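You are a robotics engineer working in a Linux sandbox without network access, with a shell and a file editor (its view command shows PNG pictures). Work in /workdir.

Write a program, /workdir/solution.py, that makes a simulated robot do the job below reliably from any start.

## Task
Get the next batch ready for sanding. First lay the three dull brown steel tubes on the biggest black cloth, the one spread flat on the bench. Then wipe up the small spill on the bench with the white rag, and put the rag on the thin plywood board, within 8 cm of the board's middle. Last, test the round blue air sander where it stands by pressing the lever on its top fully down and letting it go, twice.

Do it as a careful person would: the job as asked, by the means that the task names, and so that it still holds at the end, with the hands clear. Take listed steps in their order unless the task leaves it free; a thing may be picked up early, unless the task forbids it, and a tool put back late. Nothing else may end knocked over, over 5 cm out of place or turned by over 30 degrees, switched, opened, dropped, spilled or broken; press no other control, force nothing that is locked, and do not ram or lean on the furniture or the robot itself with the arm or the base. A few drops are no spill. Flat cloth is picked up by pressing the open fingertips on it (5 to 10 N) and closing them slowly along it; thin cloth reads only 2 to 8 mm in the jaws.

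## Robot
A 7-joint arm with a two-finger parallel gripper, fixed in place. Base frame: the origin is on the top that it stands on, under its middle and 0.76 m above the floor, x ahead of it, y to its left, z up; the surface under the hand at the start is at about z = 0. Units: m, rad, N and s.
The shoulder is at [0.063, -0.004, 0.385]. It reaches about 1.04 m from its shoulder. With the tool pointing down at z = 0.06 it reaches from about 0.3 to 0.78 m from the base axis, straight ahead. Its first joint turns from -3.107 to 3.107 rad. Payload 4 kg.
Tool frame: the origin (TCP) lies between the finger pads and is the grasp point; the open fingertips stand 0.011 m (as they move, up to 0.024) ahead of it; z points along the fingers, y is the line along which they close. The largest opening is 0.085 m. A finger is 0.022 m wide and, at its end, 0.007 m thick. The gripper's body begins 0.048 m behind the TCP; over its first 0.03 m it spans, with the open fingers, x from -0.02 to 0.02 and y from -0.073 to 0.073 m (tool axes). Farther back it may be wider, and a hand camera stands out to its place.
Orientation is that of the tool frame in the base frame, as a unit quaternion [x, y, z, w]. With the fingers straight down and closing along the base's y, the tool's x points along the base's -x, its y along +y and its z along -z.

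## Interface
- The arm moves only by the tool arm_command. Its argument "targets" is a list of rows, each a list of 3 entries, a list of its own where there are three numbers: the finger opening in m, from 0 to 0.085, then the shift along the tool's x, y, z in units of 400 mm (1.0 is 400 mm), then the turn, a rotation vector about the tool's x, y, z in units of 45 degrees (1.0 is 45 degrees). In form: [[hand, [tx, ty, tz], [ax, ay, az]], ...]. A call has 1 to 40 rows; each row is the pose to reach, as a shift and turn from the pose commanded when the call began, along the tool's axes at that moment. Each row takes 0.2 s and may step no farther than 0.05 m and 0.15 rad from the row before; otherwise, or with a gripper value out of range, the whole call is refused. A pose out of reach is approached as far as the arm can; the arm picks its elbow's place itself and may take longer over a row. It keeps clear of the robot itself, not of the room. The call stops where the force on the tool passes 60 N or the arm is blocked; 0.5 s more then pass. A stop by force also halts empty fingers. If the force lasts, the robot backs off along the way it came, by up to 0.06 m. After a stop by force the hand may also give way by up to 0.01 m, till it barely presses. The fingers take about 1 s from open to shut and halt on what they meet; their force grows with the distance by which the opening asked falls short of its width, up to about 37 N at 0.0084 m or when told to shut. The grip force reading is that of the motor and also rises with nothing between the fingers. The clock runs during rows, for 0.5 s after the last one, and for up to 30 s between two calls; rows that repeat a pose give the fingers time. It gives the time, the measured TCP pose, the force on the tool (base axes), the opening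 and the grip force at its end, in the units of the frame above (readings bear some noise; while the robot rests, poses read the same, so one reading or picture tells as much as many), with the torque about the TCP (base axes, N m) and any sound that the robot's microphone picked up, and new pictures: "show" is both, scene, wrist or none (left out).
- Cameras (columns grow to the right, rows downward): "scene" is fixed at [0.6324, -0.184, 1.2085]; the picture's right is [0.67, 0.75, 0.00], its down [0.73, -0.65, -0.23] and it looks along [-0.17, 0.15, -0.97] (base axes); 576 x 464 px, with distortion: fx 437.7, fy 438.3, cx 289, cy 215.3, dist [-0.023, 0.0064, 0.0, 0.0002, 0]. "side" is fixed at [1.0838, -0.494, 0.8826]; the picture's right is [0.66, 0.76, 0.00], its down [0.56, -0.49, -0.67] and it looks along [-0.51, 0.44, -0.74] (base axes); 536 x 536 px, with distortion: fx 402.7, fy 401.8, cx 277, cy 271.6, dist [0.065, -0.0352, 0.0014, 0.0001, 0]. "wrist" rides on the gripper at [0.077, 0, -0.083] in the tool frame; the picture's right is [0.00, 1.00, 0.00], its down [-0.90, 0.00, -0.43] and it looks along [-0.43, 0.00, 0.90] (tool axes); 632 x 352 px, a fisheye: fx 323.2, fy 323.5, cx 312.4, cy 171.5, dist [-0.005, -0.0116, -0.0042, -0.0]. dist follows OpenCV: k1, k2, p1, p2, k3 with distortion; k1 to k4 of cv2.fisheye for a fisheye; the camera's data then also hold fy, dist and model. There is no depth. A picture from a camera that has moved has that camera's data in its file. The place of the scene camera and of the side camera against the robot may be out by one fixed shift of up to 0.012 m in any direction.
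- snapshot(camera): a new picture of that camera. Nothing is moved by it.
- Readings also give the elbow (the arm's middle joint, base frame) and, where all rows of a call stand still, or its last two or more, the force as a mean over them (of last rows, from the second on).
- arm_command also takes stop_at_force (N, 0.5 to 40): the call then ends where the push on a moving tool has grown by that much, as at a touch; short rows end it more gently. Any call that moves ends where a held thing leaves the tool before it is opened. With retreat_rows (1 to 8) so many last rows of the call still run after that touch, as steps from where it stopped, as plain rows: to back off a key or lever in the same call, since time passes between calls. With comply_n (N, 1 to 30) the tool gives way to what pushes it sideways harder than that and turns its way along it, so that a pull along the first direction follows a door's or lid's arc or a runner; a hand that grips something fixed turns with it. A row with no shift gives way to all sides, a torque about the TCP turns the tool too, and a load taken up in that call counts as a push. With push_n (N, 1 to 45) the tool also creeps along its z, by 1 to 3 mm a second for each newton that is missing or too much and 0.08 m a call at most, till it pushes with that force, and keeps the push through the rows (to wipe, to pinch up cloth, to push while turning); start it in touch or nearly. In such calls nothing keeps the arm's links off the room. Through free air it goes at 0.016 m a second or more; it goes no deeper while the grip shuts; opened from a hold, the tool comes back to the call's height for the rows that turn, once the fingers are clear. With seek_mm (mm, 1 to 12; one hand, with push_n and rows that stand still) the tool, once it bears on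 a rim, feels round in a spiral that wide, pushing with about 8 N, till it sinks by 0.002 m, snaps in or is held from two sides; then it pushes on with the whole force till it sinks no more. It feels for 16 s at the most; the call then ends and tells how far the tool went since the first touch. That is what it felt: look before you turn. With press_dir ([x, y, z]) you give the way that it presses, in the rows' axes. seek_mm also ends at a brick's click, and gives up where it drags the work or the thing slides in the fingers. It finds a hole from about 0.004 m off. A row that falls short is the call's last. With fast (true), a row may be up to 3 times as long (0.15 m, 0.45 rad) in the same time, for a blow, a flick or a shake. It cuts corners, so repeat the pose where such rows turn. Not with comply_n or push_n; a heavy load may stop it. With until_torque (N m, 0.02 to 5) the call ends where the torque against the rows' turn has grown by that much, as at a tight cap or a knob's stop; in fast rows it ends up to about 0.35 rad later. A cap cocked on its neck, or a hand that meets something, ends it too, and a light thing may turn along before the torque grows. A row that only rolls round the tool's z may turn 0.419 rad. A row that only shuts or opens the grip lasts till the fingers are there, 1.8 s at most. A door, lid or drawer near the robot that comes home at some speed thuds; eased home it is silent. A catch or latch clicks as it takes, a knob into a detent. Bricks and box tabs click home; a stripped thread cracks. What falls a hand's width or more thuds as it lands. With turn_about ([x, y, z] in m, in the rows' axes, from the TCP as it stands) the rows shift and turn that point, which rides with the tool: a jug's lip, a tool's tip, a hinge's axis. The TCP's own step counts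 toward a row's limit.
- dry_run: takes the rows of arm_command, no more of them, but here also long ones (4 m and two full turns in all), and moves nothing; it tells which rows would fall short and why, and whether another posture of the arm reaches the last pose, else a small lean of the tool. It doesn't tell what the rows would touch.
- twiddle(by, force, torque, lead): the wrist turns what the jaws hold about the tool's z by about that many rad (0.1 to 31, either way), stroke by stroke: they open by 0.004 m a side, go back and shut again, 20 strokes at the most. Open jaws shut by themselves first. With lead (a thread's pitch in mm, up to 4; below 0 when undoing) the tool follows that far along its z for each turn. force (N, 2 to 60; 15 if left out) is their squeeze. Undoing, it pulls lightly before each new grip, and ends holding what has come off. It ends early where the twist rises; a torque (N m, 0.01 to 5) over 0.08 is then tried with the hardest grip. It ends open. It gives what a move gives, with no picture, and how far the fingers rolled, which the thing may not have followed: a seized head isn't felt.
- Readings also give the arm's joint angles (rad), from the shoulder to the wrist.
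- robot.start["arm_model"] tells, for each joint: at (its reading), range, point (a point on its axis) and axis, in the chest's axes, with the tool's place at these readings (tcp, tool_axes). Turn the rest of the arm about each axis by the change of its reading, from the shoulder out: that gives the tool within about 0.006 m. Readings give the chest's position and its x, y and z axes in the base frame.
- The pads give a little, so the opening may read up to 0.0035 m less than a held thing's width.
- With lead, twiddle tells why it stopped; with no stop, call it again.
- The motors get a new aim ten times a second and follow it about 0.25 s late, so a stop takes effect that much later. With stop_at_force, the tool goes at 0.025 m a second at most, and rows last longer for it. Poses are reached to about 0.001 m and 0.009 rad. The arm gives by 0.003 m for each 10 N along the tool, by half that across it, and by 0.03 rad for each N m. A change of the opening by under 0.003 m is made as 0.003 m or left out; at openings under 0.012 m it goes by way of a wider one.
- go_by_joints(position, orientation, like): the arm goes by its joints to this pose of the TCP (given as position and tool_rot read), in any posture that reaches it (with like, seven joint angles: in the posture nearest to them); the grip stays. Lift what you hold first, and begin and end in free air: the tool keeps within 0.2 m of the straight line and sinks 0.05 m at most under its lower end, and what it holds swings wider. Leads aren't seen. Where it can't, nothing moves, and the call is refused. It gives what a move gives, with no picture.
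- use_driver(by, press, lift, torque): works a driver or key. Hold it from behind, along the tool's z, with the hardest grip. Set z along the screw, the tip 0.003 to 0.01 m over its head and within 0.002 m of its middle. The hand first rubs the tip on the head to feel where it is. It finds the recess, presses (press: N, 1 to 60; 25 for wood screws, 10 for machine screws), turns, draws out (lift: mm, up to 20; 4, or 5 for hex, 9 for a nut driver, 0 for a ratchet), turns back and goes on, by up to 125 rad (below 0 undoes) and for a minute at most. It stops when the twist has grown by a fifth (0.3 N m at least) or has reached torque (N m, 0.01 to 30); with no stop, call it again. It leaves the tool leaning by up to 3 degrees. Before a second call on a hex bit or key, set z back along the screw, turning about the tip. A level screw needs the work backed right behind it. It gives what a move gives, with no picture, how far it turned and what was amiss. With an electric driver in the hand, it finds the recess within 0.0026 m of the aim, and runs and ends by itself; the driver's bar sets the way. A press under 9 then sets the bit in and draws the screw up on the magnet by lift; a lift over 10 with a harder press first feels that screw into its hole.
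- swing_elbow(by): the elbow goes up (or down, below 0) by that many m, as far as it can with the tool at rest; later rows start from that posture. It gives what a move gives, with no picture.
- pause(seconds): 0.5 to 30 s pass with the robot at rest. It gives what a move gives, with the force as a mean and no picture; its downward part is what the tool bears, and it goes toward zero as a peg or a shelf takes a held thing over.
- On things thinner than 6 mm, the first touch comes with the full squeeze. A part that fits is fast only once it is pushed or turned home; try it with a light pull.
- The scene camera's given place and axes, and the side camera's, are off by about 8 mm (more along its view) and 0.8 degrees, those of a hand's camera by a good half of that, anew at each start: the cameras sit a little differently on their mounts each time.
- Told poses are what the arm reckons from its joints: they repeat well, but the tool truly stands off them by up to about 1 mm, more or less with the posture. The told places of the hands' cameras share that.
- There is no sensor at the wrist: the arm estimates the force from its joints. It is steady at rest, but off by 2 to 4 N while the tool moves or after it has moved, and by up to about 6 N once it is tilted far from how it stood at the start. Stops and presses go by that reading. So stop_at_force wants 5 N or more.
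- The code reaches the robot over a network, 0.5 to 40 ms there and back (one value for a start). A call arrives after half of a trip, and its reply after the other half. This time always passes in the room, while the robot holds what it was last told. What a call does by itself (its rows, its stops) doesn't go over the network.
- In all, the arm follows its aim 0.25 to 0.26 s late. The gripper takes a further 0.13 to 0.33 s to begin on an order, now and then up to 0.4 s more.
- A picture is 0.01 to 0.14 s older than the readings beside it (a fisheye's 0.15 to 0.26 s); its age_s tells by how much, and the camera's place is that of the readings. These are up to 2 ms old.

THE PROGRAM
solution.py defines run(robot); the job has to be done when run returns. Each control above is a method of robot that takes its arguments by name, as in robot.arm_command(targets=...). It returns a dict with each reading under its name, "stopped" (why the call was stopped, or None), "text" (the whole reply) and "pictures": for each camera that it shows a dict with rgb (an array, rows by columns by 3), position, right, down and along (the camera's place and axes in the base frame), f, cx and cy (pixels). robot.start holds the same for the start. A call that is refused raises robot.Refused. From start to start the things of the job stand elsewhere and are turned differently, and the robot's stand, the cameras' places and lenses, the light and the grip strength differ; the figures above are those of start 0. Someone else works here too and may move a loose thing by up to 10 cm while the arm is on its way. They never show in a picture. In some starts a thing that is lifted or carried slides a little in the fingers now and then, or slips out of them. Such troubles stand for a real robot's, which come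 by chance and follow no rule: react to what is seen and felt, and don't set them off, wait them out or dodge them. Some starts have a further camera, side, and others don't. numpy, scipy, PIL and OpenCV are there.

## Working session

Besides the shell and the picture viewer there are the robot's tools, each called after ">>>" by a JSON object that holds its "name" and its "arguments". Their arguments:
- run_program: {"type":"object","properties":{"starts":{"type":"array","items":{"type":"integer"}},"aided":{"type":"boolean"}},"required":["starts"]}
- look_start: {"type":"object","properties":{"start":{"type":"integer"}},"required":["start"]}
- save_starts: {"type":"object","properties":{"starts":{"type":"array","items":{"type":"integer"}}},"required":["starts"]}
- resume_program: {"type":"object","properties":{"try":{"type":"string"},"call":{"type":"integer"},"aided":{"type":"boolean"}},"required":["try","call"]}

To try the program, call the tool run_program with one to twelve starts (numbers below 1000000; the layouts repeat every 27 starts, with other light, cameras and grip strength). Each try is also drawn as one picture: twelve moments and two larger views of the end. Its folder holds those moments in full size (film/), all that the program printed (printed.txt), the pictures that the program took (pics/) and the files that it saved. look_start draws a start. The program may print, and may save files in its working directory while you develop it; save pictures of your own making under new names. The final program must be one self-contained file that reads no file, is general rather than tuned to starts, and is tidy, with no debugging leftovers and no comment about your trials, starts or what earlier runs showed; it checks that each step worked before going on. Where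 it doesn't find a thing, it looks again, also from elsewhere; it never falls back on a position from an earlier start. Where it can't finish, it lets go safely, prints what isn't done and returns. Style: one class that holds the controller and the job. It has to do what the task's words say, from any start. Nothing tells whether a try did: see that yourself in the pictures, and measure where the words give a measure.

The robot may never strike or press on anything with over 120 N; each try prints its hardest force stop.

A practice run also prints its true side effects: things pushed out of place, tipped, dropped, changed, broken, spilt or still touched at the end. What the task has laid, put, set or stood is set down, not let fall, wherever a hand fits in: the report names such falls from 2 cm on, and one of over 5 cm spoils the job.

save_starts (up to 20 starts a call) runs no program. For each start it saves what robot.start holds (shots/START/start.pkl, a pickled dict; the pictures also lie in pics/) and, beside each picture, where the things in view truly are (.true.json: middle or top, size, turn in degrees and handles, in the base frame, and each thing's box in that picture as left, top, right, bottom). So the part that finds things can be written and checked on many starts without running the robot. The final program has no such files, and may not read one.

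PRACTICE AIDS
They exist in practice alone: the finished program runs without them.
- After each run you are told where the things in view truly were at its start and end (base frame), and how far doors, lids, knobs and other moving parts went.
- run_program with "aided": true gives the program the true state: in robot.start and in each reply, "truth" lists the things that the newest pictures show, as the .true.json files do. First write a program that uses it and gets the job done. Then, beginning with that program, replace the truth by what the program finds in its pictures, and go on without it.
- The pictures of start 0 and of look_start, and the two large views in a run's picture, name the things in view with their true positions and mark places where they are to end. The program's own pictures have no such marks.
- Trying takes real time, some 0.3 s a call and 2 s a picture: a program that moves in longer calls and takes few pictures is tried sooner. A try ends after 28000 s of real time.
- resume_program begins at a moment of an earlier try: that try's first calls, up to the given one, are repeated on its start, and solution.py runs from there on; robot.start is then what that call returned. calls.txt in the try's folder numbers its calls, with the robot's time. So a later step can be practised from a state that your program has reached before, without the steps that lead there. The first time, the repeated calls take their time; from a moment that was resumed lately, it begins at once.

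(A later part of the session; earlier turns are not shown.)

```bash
            pos, rot = self.tips_at(spot, RAG_LIFT + 0.03, yaw)
            if 0.27 < self.radius_of(spot) < 0.72 and self.allows(pos, rot):
                pixels = self.project(view, self.pos + (self.rot * rot.inv()).apply(ring - pos))
                hidden = 1 - cv2.remap(view["free"], pixels[None], None, cv2.INTER_NEAREST).mean()
                best = min(best, (hidden + distance + 0.3 * np.linalg.norm(pos - self.pos), pos, rot), key=lambda b: b[0])
        self.travel(*best[1:])
        return self.hand_view()

    def rub(self, place):
        """Wipes to and fro over a place, then across, then round in a closing spiral."""
        hard = self.clutter | self.mask_of("board") | (np.linalg.norm(self.grid - FOOT, axis=-1) < FOOT_RADIUS)
        yaw = self.rag_yaw(place, self.rag_shape, 2.0 * self.grown(hard, 0.05) + 0.6 * self.grown(self.hull(self.cloth), 0.03))
        lanes = np.array([[1, 0], [-1, 0], [-1, 0.5], [1, 0.5], [1, -0.5], [-1, -0.5]])
        turns = np.linspace(0, 1, 36)
        spiral = self.heading(4.3 + 4.5 * np.pi * turns) * (1.05 - 0.8 * turns)[:, None]
        strokes = self.turned(WIPE_RADIUS * np.concatenate([lanes, lanes[:, ::-1], spiral]), self.angle_of(place - SHOULDER[:2]))
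        room = self.distance_to(hard)
        for _ in range(6):
            strokes[self.lookup(room, place + strokes) < 0.035] *= 0.8
        pos, rot = self.tips_at(place, 0.0, yaw)
        start = pos + self.at_height(strokes[0], 0.0)
        if not (self.travel(start + RAG_LIFT * UP, rot) and self.glide(start + 0.018 * UP)):
            return
        self.touch(start - 0.004 * UP)
        corners = self.pos + self.at_height(strokes - strokes[0], 0.0)
        rows = [(point, rot) for a, b in zip(corners, corners[1:])
                for point in np.linspace(a, b, int(np.ceil(np.linalg.norm(b - a) / 0.018)) + 1)[1:]]
        if self.holds_rag():
            self.send(rows, push_n=WIPE_FORCE, press_dir=rot.inv().apply(-UP).tolist())
        if self.holds_rag():
            self.glide(self.pos + RAG_LIFT * UP)

    def wipe_spill(self):
        """Wipes with the rag till the hand camera sees no more of the spill."""
        if self.wet_place is None:
            spill = self.inspect("spill", 0.36)
            if spill is None:
                return False
            self.wet_place = spill["centre"]
            self.inspect("board", 0.45)
        for _ in range(6):
            if not self.holds_rag() and not self.pick_rag():
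                return False
            self.rub(self.wet_place)
            view = self.look_past_rag(self.wet_place) if self.holds_rag() else None
            if not self.holds_rag():
                self.release_rag()
            elif self.looks_dry(view):
                return True
        return False

    def looks_dry(self, view):
        """Whether a view shows the spill gone; if not, notes where to wipe next."""
        wet, _ = self.find_smears(view, self.things["spill"]["centre"])
        if len(wet) * 0.002 ** 2 < DRY_AREA:
            return True
        self.wet_place = wet[np.linalg.norm(wet - wet.mean(axis=0), axis=1).argmin()]
        return False

    def put_rag_on_board(self):
        """Sets the rag down with its middle over the board's, and measures where it came to lie."""
        if "board" not in self.things:
            return False
        distance = np.inf
        for _ in range(4):
            if not self.holds_rag() and not self.pick_rag():
                return False
            self.refit_board([self.look_past_rag(self.things["board"]["centre"])])
            self.lower_rag_onto_board()
            self.release_rag()
            rag = self.inspect("rag", 0.5)
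            if rag is None:
                return False
            self.refit_board(self.all_views())
            distance = np.linalg.norm(rag["centre"] - self.things["board"]["centre"])
            if distance < RAG_TOLERANCE:
                break
        return distance < 0.08

    def lower_rag_onto_board(self):
        middle = self.rag_shape.mean(axis=0)
        for _ in range(3):
            board = self.things["board"]
            yaw = self.rag_yaw(board["centre"], self.rag_shape - middle, ~board["mask"] + 3.0 * self.grown(self.clutter, 0.03))
            place = board["centre"] - self.turned(middle[None], yaw)[0]
            if not (self.holds_rag() and self.travel(*self.tips_at(place, RAG_LIFT, yaw))):
                break
            self.refit_board(self.all_views())
            if np.linalg.norm(self.things["board"]["centre"] - board["centre"]) < 0.025:
                break
        pos, rot = self.tips_at(place, BOARD_TOP, yaw)
        if self.holds_rag():
            self.send(self.route([self.to_polar(self.pos, self.rot), self.to_polar(pos + 0.018 * UP, rot)], 0.025))
        if self.holds_rag():
            self.touch(self.at_height(self.pos, pos[2] - 0.004))

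E
cat > parts/g_sander.py <<'E'
    # ------------------------------------------------------------------ the sander

    def hover_over_lever(self):
        """Brings the shut fingertips over the lever's pad; the pose in which they just touch it, or None."""
        sander = self.inspect("sander", 0.38)
        if sander is None:
            return None
        place = self.find_lever_pad(self.hand_view(), sander["centre"])
        place = sander["centre"] if place is None else place
        for _ in range(3):
            pos, rot = self.tips_at(place, LEVER_PAD_HEIGHT, self.angle_of(place - SHOULDER[:2]))
            self.travel(pos - 0.05 * rot.apply(UP), rot, 0.0)
            pad = self.find_lever_pad(self.hand_view(), place)
            if pad is None:
                return None
            if np.linalg.norm(pad - place) < 0.012:
                return self.at_height(pos[:2] + pad - place, LEVER_PAD_HEIGHT + self.tip_drop(rot.as_matrix(), 0.0))
            place = pad
        return None

    def press_lever(self, top):
        """Presses the lever till it yields no more and lets it go; True if it went all the way."""
        self.glide(top + 0.008 * UP, step=0.02, rest=1)
        idle = self.reading["wrist_force"][2]
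        self.glide(top - (LEVER_TRAVEL - 0.003) * UP, step=0.003, stop_at_force=15.0)
        clicked, bottomed = "click" in self.reading["text"], False
        for _ in range(14):
            height = self.reading["position"][2]
            moving = self.glide(self.pos - 0.003 * UP, step=0.0016)
            clicked |= "click" in self.reading["text"]
            depth, force = top[2] - self.reading["position"][2], self.reading["wrist_force"][2] - idle
            stalled = height - self.reading["position"][2] < 0.0007 and force > 10
            bottomed = (stalled or force > LEVER_FORCE_LIMIT) and (clicked or abs(depth - LEVER_TRAVEL) < 0.004)
            if bottomed or not moving or force > LEVER_FORCE_LIMIT or depth > LEVER_TRAVEL + 0.008:
                break
        self.glide(top + 0.022 * UP, step=0.007, rest=2)
        return bottomed

    def test_sander(self):
        presses = 0
        for _ in range(5):
            top = self.hover_over_lever()
            while top is not None and presses < 2 and self.press_lever(top):
                presses += 1
            if presses == 2:
                return True
        return False

    # ------------------------------------------------------------------ the job

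    def withdraw(self):
        """Sets down whatever the hand still holds and lifts the hand clear."""
        if self.opening == 0 and self.reading["width"] > 0.0006:
            self.touch(self.at_height(self.pos, 0.02))
            self.set_opening(0.04)
        self.rag_shape = None
        polar = self.to_polar(self.pos, self.rot)
        self.travel(*self.from_polar([polar[0], np.clip(polar[1], 0.38, 0.6), 0.32, 0.0, 0.0, polar[5]]))

    def run(self):
        steps = [("laying the three dull tubes on the black cloth", self.lay_tubes),
                 ("wiping up the spill", self.wipe_spill),
                 ("putting the rag on the plywood board", self.put_rag_on_board),
                 ("pressing the sander's lever twice", self.test_sander)]
        try:
            self.map_bench()
            while steps and steps[0][1]():
                steps.pop(0)
        except self.robot.Refused as refusal:
            print(f"The robot refused a move: {refusal}")
        self.withdraw()
        print("Not done: " + "; ".join(name for name, _ in steps) if steps else "The job is done.")


def run(robot):
    BenchJob(robot).run()
E
python3 - <<'E'
s=open('parts/a_head.py').read()
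s=s.replace("RAG_TOLERANCE = 0.05\n","RAG_TOLERANCE = 0.05\nWIPE_RADIUS = 0.052\n").replace('''MAP_SHAPE = (420, 560)
''','''MAP_SHAPE = (420, 560)
FIRST_SURVEY = [(-0.9, 0.45), (0.0, 0.6), (0.9, 0.5)]
WIDE_SURVEY = [(-1.4, 0.45), (-0.6, 0.62), (-0.2, 0.35), (0.15, 0.8), (0.7, 0.7), (1.3, 0.42)]
''').replace('''        self.rag_shape = None
''','''        self.missed_grasps = []
        self.rag_shape = None
        self.wet_place = None
''')
open('parts/a_head.py','w').write(s)
s=open('parts/b_cam.py').read()
s=s.replace("def calibrate_hand_camera(self, pictures):","def calibrate_hand_camera(self, views):").replace('np.log(picture["rgb"].mean(axis=2) + 15) for picture in pictures','np.log(view["rgb"].mean(axis=2) + 15) for view in views').replace("self.project(pictures[-1],","self.project(views[-1],")
s=s.replace('''        self.camera_shift["wrist"] = best
''','''        self.camera_shift["wrist"] += best
        for view in views:
            view["position"] = view["position"] + view["tool"].apply(best)
''').replace("view = dict(picture, name=name)","view = dict(picture, name=name, tool=self.measured_pose()[1])").replace("(self.rot.apply(shift) if",'(view["tool"].apply(shift) if')
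open('parts/b_cam.py','w').write(s)
s=open('parts/c_find.py').read()
s=s.replace('''    def tubes_in(''','''    def sight_along_tube(self, view, tube):
        """Corrects a tube's line from close by, by its two dark edges; None if it isn't there."""
        along, across = np.arange(-0.15, 0.151, 0.003), np.arange(-0.03, 0.0301, 0.0005)
        axis, normal = self.heading(tube["angle"]), self.heading(tube["angle"] + np.pi / 2)
        lab, seen = self.sample(view, tube["centre"] + along[:, None, None] * axis + across[:, None] * normal, TUBE_RADIUS)
        shade = cv2.GaussianBlur(np.log(lab[..., 0] + 8), (0, 0), 1.0)
        core = ndimage.uniform_filter1d(shade, 15, axis=1)
        left, right = core - np.roll(shade, 12, axis=1), core - np.roll(shade, -12, axis=1)
        strength = (left + right) / 2 * (np.minimum(left, right) > 0) * ndimage.minimum_filter1d(seen, 25, axis=1)
        pivot = (self.pos + 0.06 * self.rot.apply(UP))[:2] @ axis - tube["centre"] @ axis
        offsets, slopes = self.combinations(np.arange(-0.008, 0.0081, 0.00025), np.arange(-0.03, 0.031, 0.005))
        columns = (offsets[:, None] + slopes[:, None] * (along - pivot) - across[0]) / 0.0005
        values = ndimage.map_coordinates(strength, np.broadcast_arrays(np.arange(len(along)), columns), order=1)
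        best = np.argmax(values.sum(axis=1) * (1 - 2 * np.abs(slopes)))
        if (values[best] > 0.12).sum() < 10 or abs(offsets[best]) > 0.0075:
            return None
        return {"centre": tube["centre"] + (offsets[best] - slopes[best] * pivot) * normal, "angle": tube["angle"] + slopes[best]}

    def tubes_in(''')
open('parts/c_find.py','w').write(s)
E
cat > debug.py <<'E'


# ---- development logging
import pickle, time, sys
np.set_printoptions(suppress=True, precision=4, linewidth=200)
class Spy:
    def __init__(s, robot): s.r=robot; s.start=robot.start; s.Refused=robot.Refused; s.n=0; s.last=robot.start; s.meta=[]
    def __getattr__(s, name):
        def call(**kw):
            r=getattr(s.r,name)(**kw); s.n+=1
            f=sys._getframe(1); st=[]
            while f and len(st)<3:
                if f.f_code.co_name not in('send','picture','w','<listcomp>'): st.append(f.f_code.co_name)
                f=f.f_back
            if name=='snapshot':
                p=r['pictures'][kw['camera']]
                with open(f"v{s.n:03d}_{kw['camera']}.pkl",'wb') as fh:
                    pickle.dump(dict(pic={k:v for k,v in p.items() if k!='rgb'},jpg=cv2.imencode('.png',p['rgb'])[1].tobytes(),reading={k:v for k,v in s.last.items() if k not in('pictures','arm_model')},by=st,rag=s.job.rag_shape),fh)
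                if kw['camera']=='wrist': print(f"#{s.n} look {'<'.join(st)}")
            else:
                s.last=r
                ex=[l[:150] for l in r['text'].split('\n') if l.split(':')[0] not in ('clock','position','tool_rot','wrist_force','moment','width','grip_force','joint angles','elbow','chest position','chest axes','mean force') and not l.startswith('joints allow')]
                ex=['touch' if 'changed by as much' in l else l for l in ex]
                print(f"#{s.n} {'<'.join(st[:2])} t={r['clock']} p={r['position']} F={r['wrist_force']} w={r['width']} q={np.round(r['joint angles'],1).tolist()} {ex or ''}")
            return r
        return call
def brief(x):
    if isinstance(x,dict): return {k:brief(v) for k,v in x.items() if k in('centre','angle','score','shape','firm','whole','area')}
    if isinstance(x,(list,tuple)): return [brief(v) for v in x] if len(x)<8 else f'list{len(x)}'
    if isinstance(x,np.ndarray): return x.round(4).tolist() if x.size<8 else f'arr{x.shape}'
    if isinstance(x,(float,np.floating)): return round(float(x),4)
    return bool(x) if isinstance(x,np.bool_) else x
def watch(name,after=None):
    f=getattr(BenchJob,name)
    def w(self,*a,**k):
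        r=f(self,*a,**k); print('   >',name,a[0] if a and isinstance(a[0],str) else '',brief(after(self) if after else r))
        if name=='map_bench':
            pickle.dump({k:getattr(self,k) for k in('camera_shift','cloth','clutter','things','tubes')},open('map.pkl','wb'))
        return r
    setattr(BenchJob,name,w)
for n in('find','plan_grasp','sight_along_tube','grip_tube','plan_pinch','still_there','find_smears','find_lever_pad','press_lever','lay_tubes','wipe_spill','put_rag_on_board','rag_yaw'): watch(n)
watch('update_tubes',lambda s:[[*t['centre'],round(np.degrees(t['angle'])%180,1),round(t['score'],1)] for t in s.tubes]); watch('refit_board',lambda s:s.things['board']['centre']); watch('map_bench',lambda s:list(s.camera_shift.values()))
def run(robot):
    spy=Spy(robot); spy.job=BenchJob(spy); spy.job.run()
E
sed -i "s/j.calibrate_hand_camera(\[s\['pictures'\]\['wrist'\]\])/j.calibrate_hand_camera([j.as_view('wrist',s['pictures']['wrist'])])/" off.py
cat > build.sh <<'E'
cd /workdir; cat dev/parts/*.py > dev/main.py
if [ "$1" = clean ]; then cp dev/main.py solution.py; else cat dev/main.py dev/debug.py $1 > solution.py; fi; python3 -m py_compile solution.py; wc -l solution.py; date
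E
bash build.sh
```

```text
1305 solution.py
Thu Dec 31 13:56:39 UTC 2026
```

```bash
cd /workdir && ls -la . dev dev/parts runs && cat dev/build.sh && cat dev/parts/a_head.py dev/parts/b_cam.py
```

```text
.:
total 108
drwxr-xr-x  9 agent agent  4096 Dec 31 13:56 .
drwxr-xr-x 22 root  root   4096 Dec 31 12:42 ..
drwxr-xr-x  2 agent agent  4096 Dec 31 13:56 __pycache__
drwxr-xr-x  3 agent agent  4096 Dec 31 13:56 dev
drwxr-xr-x  2 agent agent  4096 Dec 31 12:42 pics
drwxr-xr-x  5 agent agent  4096 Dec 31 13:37 runs
drwxr-xr-x 42 agent agent  4096 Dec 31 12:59 shots
-rw-r--r--  1 agent agent 72236 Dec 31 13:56 solution.py
drwxr-xr-x  3 agent agent  4096 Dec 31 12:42 start0
drwxr-xr-x  2 agent agent  4096 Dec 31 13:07 view

dev:
total 132
drwxr-xr-x 3 agent agent  4096 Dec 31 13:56 .
drwxr-xr-x 9 agent agent  4096 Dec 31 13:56 ..
-rw-r--r-- 1 agent agent   215 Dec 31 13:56 build.sh
-rw-r--r-- 1 agent agent  3040 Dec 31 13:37 core.py
-rw-r--r-- 1 agent agent  2992 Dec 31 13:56 debug.py
-rw-r--r-- 1 agent agent  1396 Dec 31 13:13 e1.py
-rw-r--r-- 1 agent agent  1178 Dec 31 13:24 e2.py
-rw-r--r-- 1 agent agent  1078 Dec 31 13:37 e3.py
-rw-r--r-- 1 agent agent  1893 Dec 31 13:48 fing.py
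-rw-r--r-- 1 agent agent  2414 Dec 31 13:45 geo.py
-rw-r--r-- 1 agent agent 69244 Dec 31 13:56 main.py
-rw-r--r-- 1 agent agent   919 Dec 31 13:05 mont.py
-rw-r--r-- 1 agent agent   953 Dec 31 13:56 off.py
drwxr-xr-x 2 agent agent  4096 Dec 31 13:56 parts
-rw-r--r-- 1 agent agent   944 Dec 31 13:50 t1.py
-rw-r--r-- 1 agent agent  1264 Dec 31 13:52 t2.py
-rw-r--r-- 1 agent agent  1135 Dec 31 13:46 truecam.py

dev/parts:
total 88
drwxr-xr-x 2 agent agent  4096 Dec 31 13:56 .
drwxr-xr-x 3 agent agent  4096 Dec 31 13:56 ..
-rw-r--r-- 1 agent agent  5752 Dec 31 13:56 a_head.py
-rw-r--r-- 1 agent agent  8758 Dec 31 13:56 b_cam.py
-rw-r--r-- 1 agent agent 18666 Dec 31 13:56 c_find.py
-rw-r--r-- 1 agent agent 10724 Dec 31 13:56 d_move.py
-rw-r--r-- 1 agent agent 11494 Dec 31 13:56 e_tubes.py
-rw-r--r-- 1 agent agent 10249 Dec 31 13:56 f_rag.py
-rw-r--r-- 1 agent agent  3601 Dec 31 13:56 g_sander.py

runs:
total 20
drwxr-xr-x 5 agent agent 4096 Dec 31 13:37 .
drwxr-xr-x 9 agent agent 4096 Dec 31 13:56 ..
drwxr-xr-x 4 agent agent 4096 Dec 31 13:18 003_start0
drwxr-xr-x 4 agent agent 4096 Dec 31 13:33 004_start0
drwxr-xr-x 4 agent agent 4096 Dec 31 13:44 005_start0
cd /workdir; cat dev/parts/*.py > dev/main.py
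if [ "$1" = clean ]; then cp dev/main.py solution.py; else cat dev/main.py dev/debug.py $1 > solution.py; fi; python3 -m py_compile solution.py; wc -l solution.py; date
"""Gets a sanding bench ready: tubes onto the cloth, spill wiped, rag onto the board, sander tested."""

import cv2
import numpy as np
from scipy import ndimage
from scipy.spatial.transform import Rotation

UP = np.array([0.0, 0.0, 1.0])
DOWN = Rotation.from_rotvec([np.pi, 0.0, 0.0])

# The robot, in its base frame.
SHOULDER = np.array([0.06, 0.0, 0.385])
UPPER_ARM, FOREARM, HAND_LENGTH = 0.4209, 0.3144, 0.3095
WRIST_RANGE = (0.255, 0.728)
PLATE = np.array([[-0.10, -0.125, 0.065], [0.122, 0.225, 0.102]])
FOOT, FOOT_RADIUS = np.array([0.0, 0.0]), 0.125
MAST = np.array([-0.06, 0.17])
WIDE_OPEN = 0.085
FINGER_WIDTH, FINGER_THICKNESS = 0.022, 0.007
ROLL_LIMIT = 2.2
HAND_OUTLINE = np.array(
    [[x * i, y * k, z] for x, y, z in ((0.014, 0.036, -0.012), (0.02, 0.062, -0.05), (0.02, 0.073, -0.08),
                                      (0.038, 0.04, -0.07), (0.042, 0.042, -0.15))
     for i in (-1, 1) for k in (-1, 0, 1)]
    + [[x, y, -0.08] for x in (0.06, 0.105) for y in (-0.06, -0.03, 0.0, 0.03, 0.06)])

# The things of the job.
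TUBE_COUNT = 3
TUBE_LENGTH, TUBE_RADIUS = 0.32, 0.0065
BOARD_TOP = 0.009
SANDER_SKIRT_HEIGHT = 0.035
LEVER_PAD_HEIGHT, LEVER_TRAVEL = 0.113, 0.014

# How they are handled.
TOUCH_FORCE, PINCH_FORCE, WIPE_FORCE, LEVER_FORCE_LIMIT = 6.0, 7.0, 8.0, 50.0
TUBE_OPENING, RAG_OPENING = 0.028, 0.06
TUBE_LIFT, TUBE_DRAG_LIFT, RAG_LIFT, TRAVEL_HEIGHT = 0.04, 0.008, 0.18, 0.18
RAG_TOLERANCE = 0.05
WIPE_RADIUS = 0.052
DRY_AREA = 6e-5

# The map of the bench: a grid of cells seen from above.
CELL = 0.004
MAP_ORIGIN = np.array([-0.40, -1.12])
MAP_SHAPE = (420, 560)
FIRST_SURVEY = [(-0.9, 0.45), (0.0, 0.6), (0.9, 0.5)]
WIDE_SURVEY = [(-1.4, 0.45), (-0.6, 0.62), (-0.2, 0.35), (0.15, 0.8), (0.7, 0.7), (1.3, 0.42)]


class BenchJob:
    """The arm's controller, its sight and the job."""

    def __init__(self, robot):
        self.robot = robot
        self.reading = robot.start
        self.pos = np.array(robot.start["position"], float)
        self.rot = Rotation.from_quat(robot.start["tool_rot"])
        self.opening = WIDE_OPEN
        self.camera_shift = {name: np.zeros(3) for name in robot.start["pictures"]}
        self.grid = MAP_ORIGIN + CELL * np.moveaxis(np.indices(MAP_SHAPE), 0, -1)
        self.cloth = np.zeros(MAP_SHAPE, bool)
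        self.clutter = np.zeros(MAP_SHAPE, bool)
        self.things = {}
        self.tubes = []
        self.missed_grasps = []
        self.rag_shape = None
        self.wet_place = None

    # ------------------------------------------------------------------ geometry

    @staticmethod
    def at_height(xy, z):
        xy = np.asarray(xy, float)[..., :2]
        return np.concatenate([xy, np.full(xy.shape[:-1] + (1,), z)], axis=-1)

    @staticmethod
    def heading(angle):
        return np.stack([np.cos(angle), np.sin(angle)], axis=-1)

    @staticmethod
    def angle_of(vector):
        return np.arctan2(vector[..., 1], vector[..., 0])

    @staticmethod
    def wrap(angle, period=2 * np.pi):
        return (angle + period / 2) % period - period / 2

    @staticmethod
    def radius_of(points):
        return np.linalg.norm(np.asarray(points)[..., :2] - SHOULDER[:2], axis=-1)

    @staticmethod
    def yaw(angle):
        return Rotation.from_rotvec(np.multiply.outer(angle, UP))

    def turned(self, shape, angle):
        """Flat points turned about the origin, once for each angle."""
        return (shape[:, :1] * self.heading(angle)[..., None, :]
                + shape[:, 1:] * self.heading(angle + np.pi / 2)[..., None, :])

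    @staticmethod
    def combinations(*values):
        return [axis.ravel() for axis in np.meshgrid(*values, indexing="ij")]

    @staticmethod
    def lookup(layer, points):
        """The values of a map layer at these places."""
        cells = (np.asarray(points)[..., :2] - MAP_ORIGIN) / CELL
        values = ndimage.map_coordinates(np.asarray(layer, np.float32), cells.reshape(-1, 2).T,
                                         order=1, mode="nearest")
        return values.reshape(cells.shape[:-1])

    @staticmethod
    def distance_to(mask):
        """A map layer of the distance to the nearest marked cell, up to 1 m."""
        cells = cv2.distanceTransform((~mask).astype(np.uint8), cv2.DIST_L2, 5)
        return np.minimum(cells * CELL, 1.0)

    def grown(self, mask, margin):
        return self.distance_to(mask) <= margin

    def without_specks(self, mask, radius):
        return self.grown(~self.grown(~mask, radius), radius)

    def without_gaps(self, mask, radius):
        return ~self.without_specks(~mask, radius)

    @staticmethod
    def hull(mask):
        filled = np.zeros(mask.shape, np.uint8)
        if mask.any():
            cv2.fillConvexPoly(filled, cv2.convexHull(cv2.findNonZero(mask.astype(np.uint8))), 1)
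        return filled > 0

    @staticmethod
    def patches(mask, least, most, cell=CELL):
        """The connected parts of a mask whose area lies in this range."""
        count, labels, stats, _ = cv2.connectedComponentsWithStats(mask.astype(np.uint8))
        return [labels == k for k in range(1, count)
                if least <= stats[k, cv2.CC_STAT_AREA] * cell ** 2 <= most]

    def along_tube(self, centre, angle, count=17):
        steps = np.linspace(-0.5, 0.5, count)[:, None] * TUBE_LENGTH
        return np.asarray(centre)[..., None, :] + steps * self.heading(angle)[..., None, :]

    def distance_to_tube(self, points, tube):
        """How far these places are from a tube's axis."""
        axis = self.heading(tube["angle"])
        offset = np.asarray(points)[..., :2] - tube["centre"]
        along = np.clip(offset @ axis, -TUBE_LENGTH / 2, TUBE_LENGTH / 2)
        return np.linalg.norm(offset - along[..., None] * axis, axis=-1)

    # ------------------------------------------------------------------ cameras

    @staticmethod
    def project(view, points):
        """The pixels at which a view shows these points; far outside for those it can't show."""
        offset = np.asarray(points, float) - view["position"]
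        x, y, z = offset @ view["right"], offset @ view["down"], offset @ view["along"]
        k = view.get("dist", np.zeros(5))
        if view.get("model") == "fisheye":
            radius = np.hypot(x, y) + 1e-12
            angle = np.arctan2(radius, z)
            t = angle * angle
            scale = angle * (1 + t * (k[0] + t * (k[1] + t * (k[2] + t * k[3])))) / radius
            u, v, ahead = x * scale, y * scale, angle < 1.4
        else:
            a, b = x / np.maximum(z, 1e-3), y / np.maximum(z, 1e-3)
            t = np.minimum(a * a + b * b, 1.5)
            scale = 1 + t * (k[0] + t * (k[1] + t * k[4]))
            u = a * scale + 2 * k[2] * a * b + k[3] * (t + 2 * a * a)
            v = b * scale + 2 * k[3] * a * b + k[2] * (t + 2 * b * b)
            ahead = z > 0.05
        pixels = np.stack([view["f"] * u + view["cx"],
                           view.get("fy", view["f"]) * v + view["cy"]], axis=-1)
        return np.where(ahead[..., None], pixels, -9999.0).astype(np.float32)

    def joint_places(self):
        """Where the arm's joints are now."""
        model = self.robot.start["arm_model"]
        points, axes = np.array(model["point"], float), np.array(model["axis"], float)
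        for k, turn in enumerate(np.subtract(self.reading["joint angles"], model["at"])):
            rotation = Rotation.from_rotvec(axes[k] * turn)
            points[k:] = points[k] + rotation.apply(points[k:] - points[k])
            axes[k:] = rotation.apply(axes[k:])
        return points + self.reading["chest position"]

    def robot_cover(self, view):
        """The pixels of a view that the robot, or the rag in its hand, may hide."""
        cover = np.zeros(view["rgb"].shape[:2], np.uint8)
        pos, rot = self.measured_pose()

        def box(corners, place=lambda points: points):
            points = np.stack(self.combinations(*np.linspace(*corners, 4).T), axis=-1)
            pixels = self.project(view, place(points))
            pixels = pixels[pixels[:, 0] > -9000].astype(np.int32)
            if len(pixels):
                cv2.fillConvexPoly(cover, cv2.convexHull(pixels), 1)

        def rod(start, end, radius, count=24):
            points = np.linspace(start, end, count)
            for point, pixel in zip(points, self.project(view, points)):
                offset = point - view["position"]
                depth = np.linalg.norm(offset) if view["name"] == "wrist" else offset @ view["along"]
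                if pixel[0] > -9000:
                    cv2.circle(cover, pixel.astype(int).tolist(), int(view["f"] * radius / depth), 1, -1)

        box(PLATE + [[-0.015, -0.015, 0.0], [0.015, 0.015, 0.0]])
        rod(self.at_height(FOOT, 0.0), self.at_height(FOOT, 0.02), FOOT_RADIUS - 0.02)
        rod(self.at_height(MAST, 0.1), self.at_height(MAST, 1.0), 0.05)
        rod(self.at_height(SHOULDER, 0.1), SHOULDER, 0.07)
        if view["name"] == "wrist":
            gap, tip = self.reading["width"] / 2, self.tip_ahead(self.reading["width"])
            for side in ([1, 1, 1], [1, -1, 1]):
                for corners in ([[-0.014, gap - 0.003, tip - 0.05], [0.014, gap + 0.016, tip + 0.002]],
                                [[-0.02, min(gap, 0.025), -0.065], [0.022, gap + 0.036, tip - 0.036]],
                                [[-0.02, 0.03, -0.075], [0.018, 0.075, -0.045]]):
                    box(np.multiply(corners, side), lambda points: pos + rot.apply(points))
            if self.rag_shape is not None:
                for point in pos + rot.apply(self.hanging_rag()):
                    rod(point, point, 0.018, 1)
            rows, columns = np.indices(cover.shape)
            cover[np.hypot(columns - view["cx"], rows - view["cy"]) > view["f"]] = 1
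        else:
            joints = self.joint_places()
            rod(joints[1], joints[3], 0.10)
            rod(joints[3], joints[5], 0.10)
            rod(joints[5], pos + rot.apply([0, 0, -0.04]), 0.09)
            rod(pos + rot.apply([0.08, -0.06, -0.1]), pos + rot.apply([0.08, 0.06, -0.1]), 0.05)
        return cover > 0

    def as_view(self, name, picture):
        """A picture with its camera's place corrected, its colours and what the robot hides."""
        view = dict(picture, name=name, tool=self.measured_pose()[1])
        shift = self.camera_shift[name]
        view["position"] = picture["position"] + (view["tool"].apply(shift) if name == "wrist" else shift)
        view["lab"] = cv2.cvtColor(picture["rgb"].astype(np.float32) / 255, cv2.COLOR_RGB2Lab)
        view["free"] = (~self.robot_cover(view)).astype(np.uint8)
        return view

    def sample(self, view, places, z):
        """The Lab colours that a view shows at a grid of places, and whether it shows them."""
        pixels = self.project(view, self.at_height(places, z))
        lab = cv2.remap(view["lab"], pixels, None, cv2.INTER_LINEAR, borderMode=cv2.BORDER_REPLICATE)
        seen = cv2.remap(view["free"], pixels, None, cv2.INTER_NEAREST) > 0
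        slant = np.linalg.norm(places - view["position"][:2], axis=-1) / (view["position"][2] - z)
        return lab, seen & (slant < 1.8)

    def from_above(self, view):
        """A view laid on the map: lightness, redness, yellowness and the cells that it shows."""
        if "map" not in view:
            lab, seen = self.sample(view, self.grid, 0.006)
            view["map"] = (*cv2.split(cv2.GaussianBlur(lab, (0, 0), 0.7)), seen)
        return view["map"]

    def sharpness(self, view, places):
        """A weight for what a view shows of these places: more for near and steep sight."""
        distance = np.linalg.norm(self.at_height(places, 0.0) - view["position"], axis=-1)
        return (view["f"] / 400) ** 2 * view["position"][2] / distance ** 3

    def calibrate_hand_camera(self, views):
        """Finds how the hand camera sits on its mount from the outline of the open finger pads."""
        shade = np.mean([np.log(view["rgb"].mean(axis=2) + 15) for view in views], axis=0)
        shade = cv2.GaussianBlur(shade, (0, 0), 0.8)
        x, y, z = FINGER_WIDTH / 2, WIDE_OPEN / 2, self.tip_ahead(WIDE_OPEN)
        edges = (([x, y + 0.0013, z - 0.024], [x, y + 0.0013, z], [1, 0, 0]),
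                 ([x, y, z], [-x, y, z], [0, 0, 1]),
                 ([-x, y, z], [-x, y, z - 0.02], [-1, 0, 0]))
        pairs = np.array([[(np.linspace(start, end, 12)[1:-1] + reach * np.array(outward)) * [1, side, 1]
                           for start, end, outward in edges for side in (-1, 1)]
                          for reach in (-0.0014, 0.0014)]).reshape(2, -1, 3)
        pos, rot = self.measured_pose()
        best = np.zeros(3)
        for span, count in ((0.0132, 23), (0.001, 9)):
            shifts = best + np.stack(self.combinations(*[np.linspace(-span, span, count)] * 3), axis=-1)
            pixels = self.project(views[-1], pos + (pairs - shifts[:, None, None]) @ rot.as_matrix().T)
            values = ndimage.map_coordinates(shade, [pixels[..., 1], pixels[..., 0]], order=1, mode="nearest")
            best = shifts[np.tanh((values[:, 1] - values[:, 0]) / 0.6).mean(axis=1).argmax()]
        self.camera_shift["wrist"] += best
        for view in views:
            view["position"] = view["position"] + view["tool"].apply(best)

    def calibrate_fixed_camera(self, name, views):
        """Shifts a fixed camera till its views of the bench agree with the hand camera's."""
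        def mosaic(camera):
            chosen = [view for view in views if view["name"] == camera]
            weights = [self.from_above(view)[3] * self.sharpness(view, self.grid) ** 2 for view in chosen]
            total = np.sum(weights, axis=0)
            yellow = sum(weight * self.from_above(view)[2] for weight, view in zip(weights, chosen))
            yellow = yellow / np.maximum(total, 1e-9)
            detail = cv2.GaussianBlur(yellow, (0, 0), 1.5) - cv2.GaussianBlur(yellow, (0, 0), 4)
            return (detail * ~self.grown(total == 0, 0.03)).astype(np.float32)

        reach = 14
        match = cv2.matchTemplate(mosaic("wrist"), mosaic(name)[reach:-reach, reach:-reach], cv2.TM_CCORR_NORMED)
        if match.max() > 0.15:
            shift = self.at_height((np.array(np.unravel_index(match.argmax(), match.shape)) - reach) * CELL, 0.0)
            self.camera_shift[name] += shift
            for view in views:
                if view["name"] == name:
                    view["position"] = view["position"] + shift
                    del view["map"]
```

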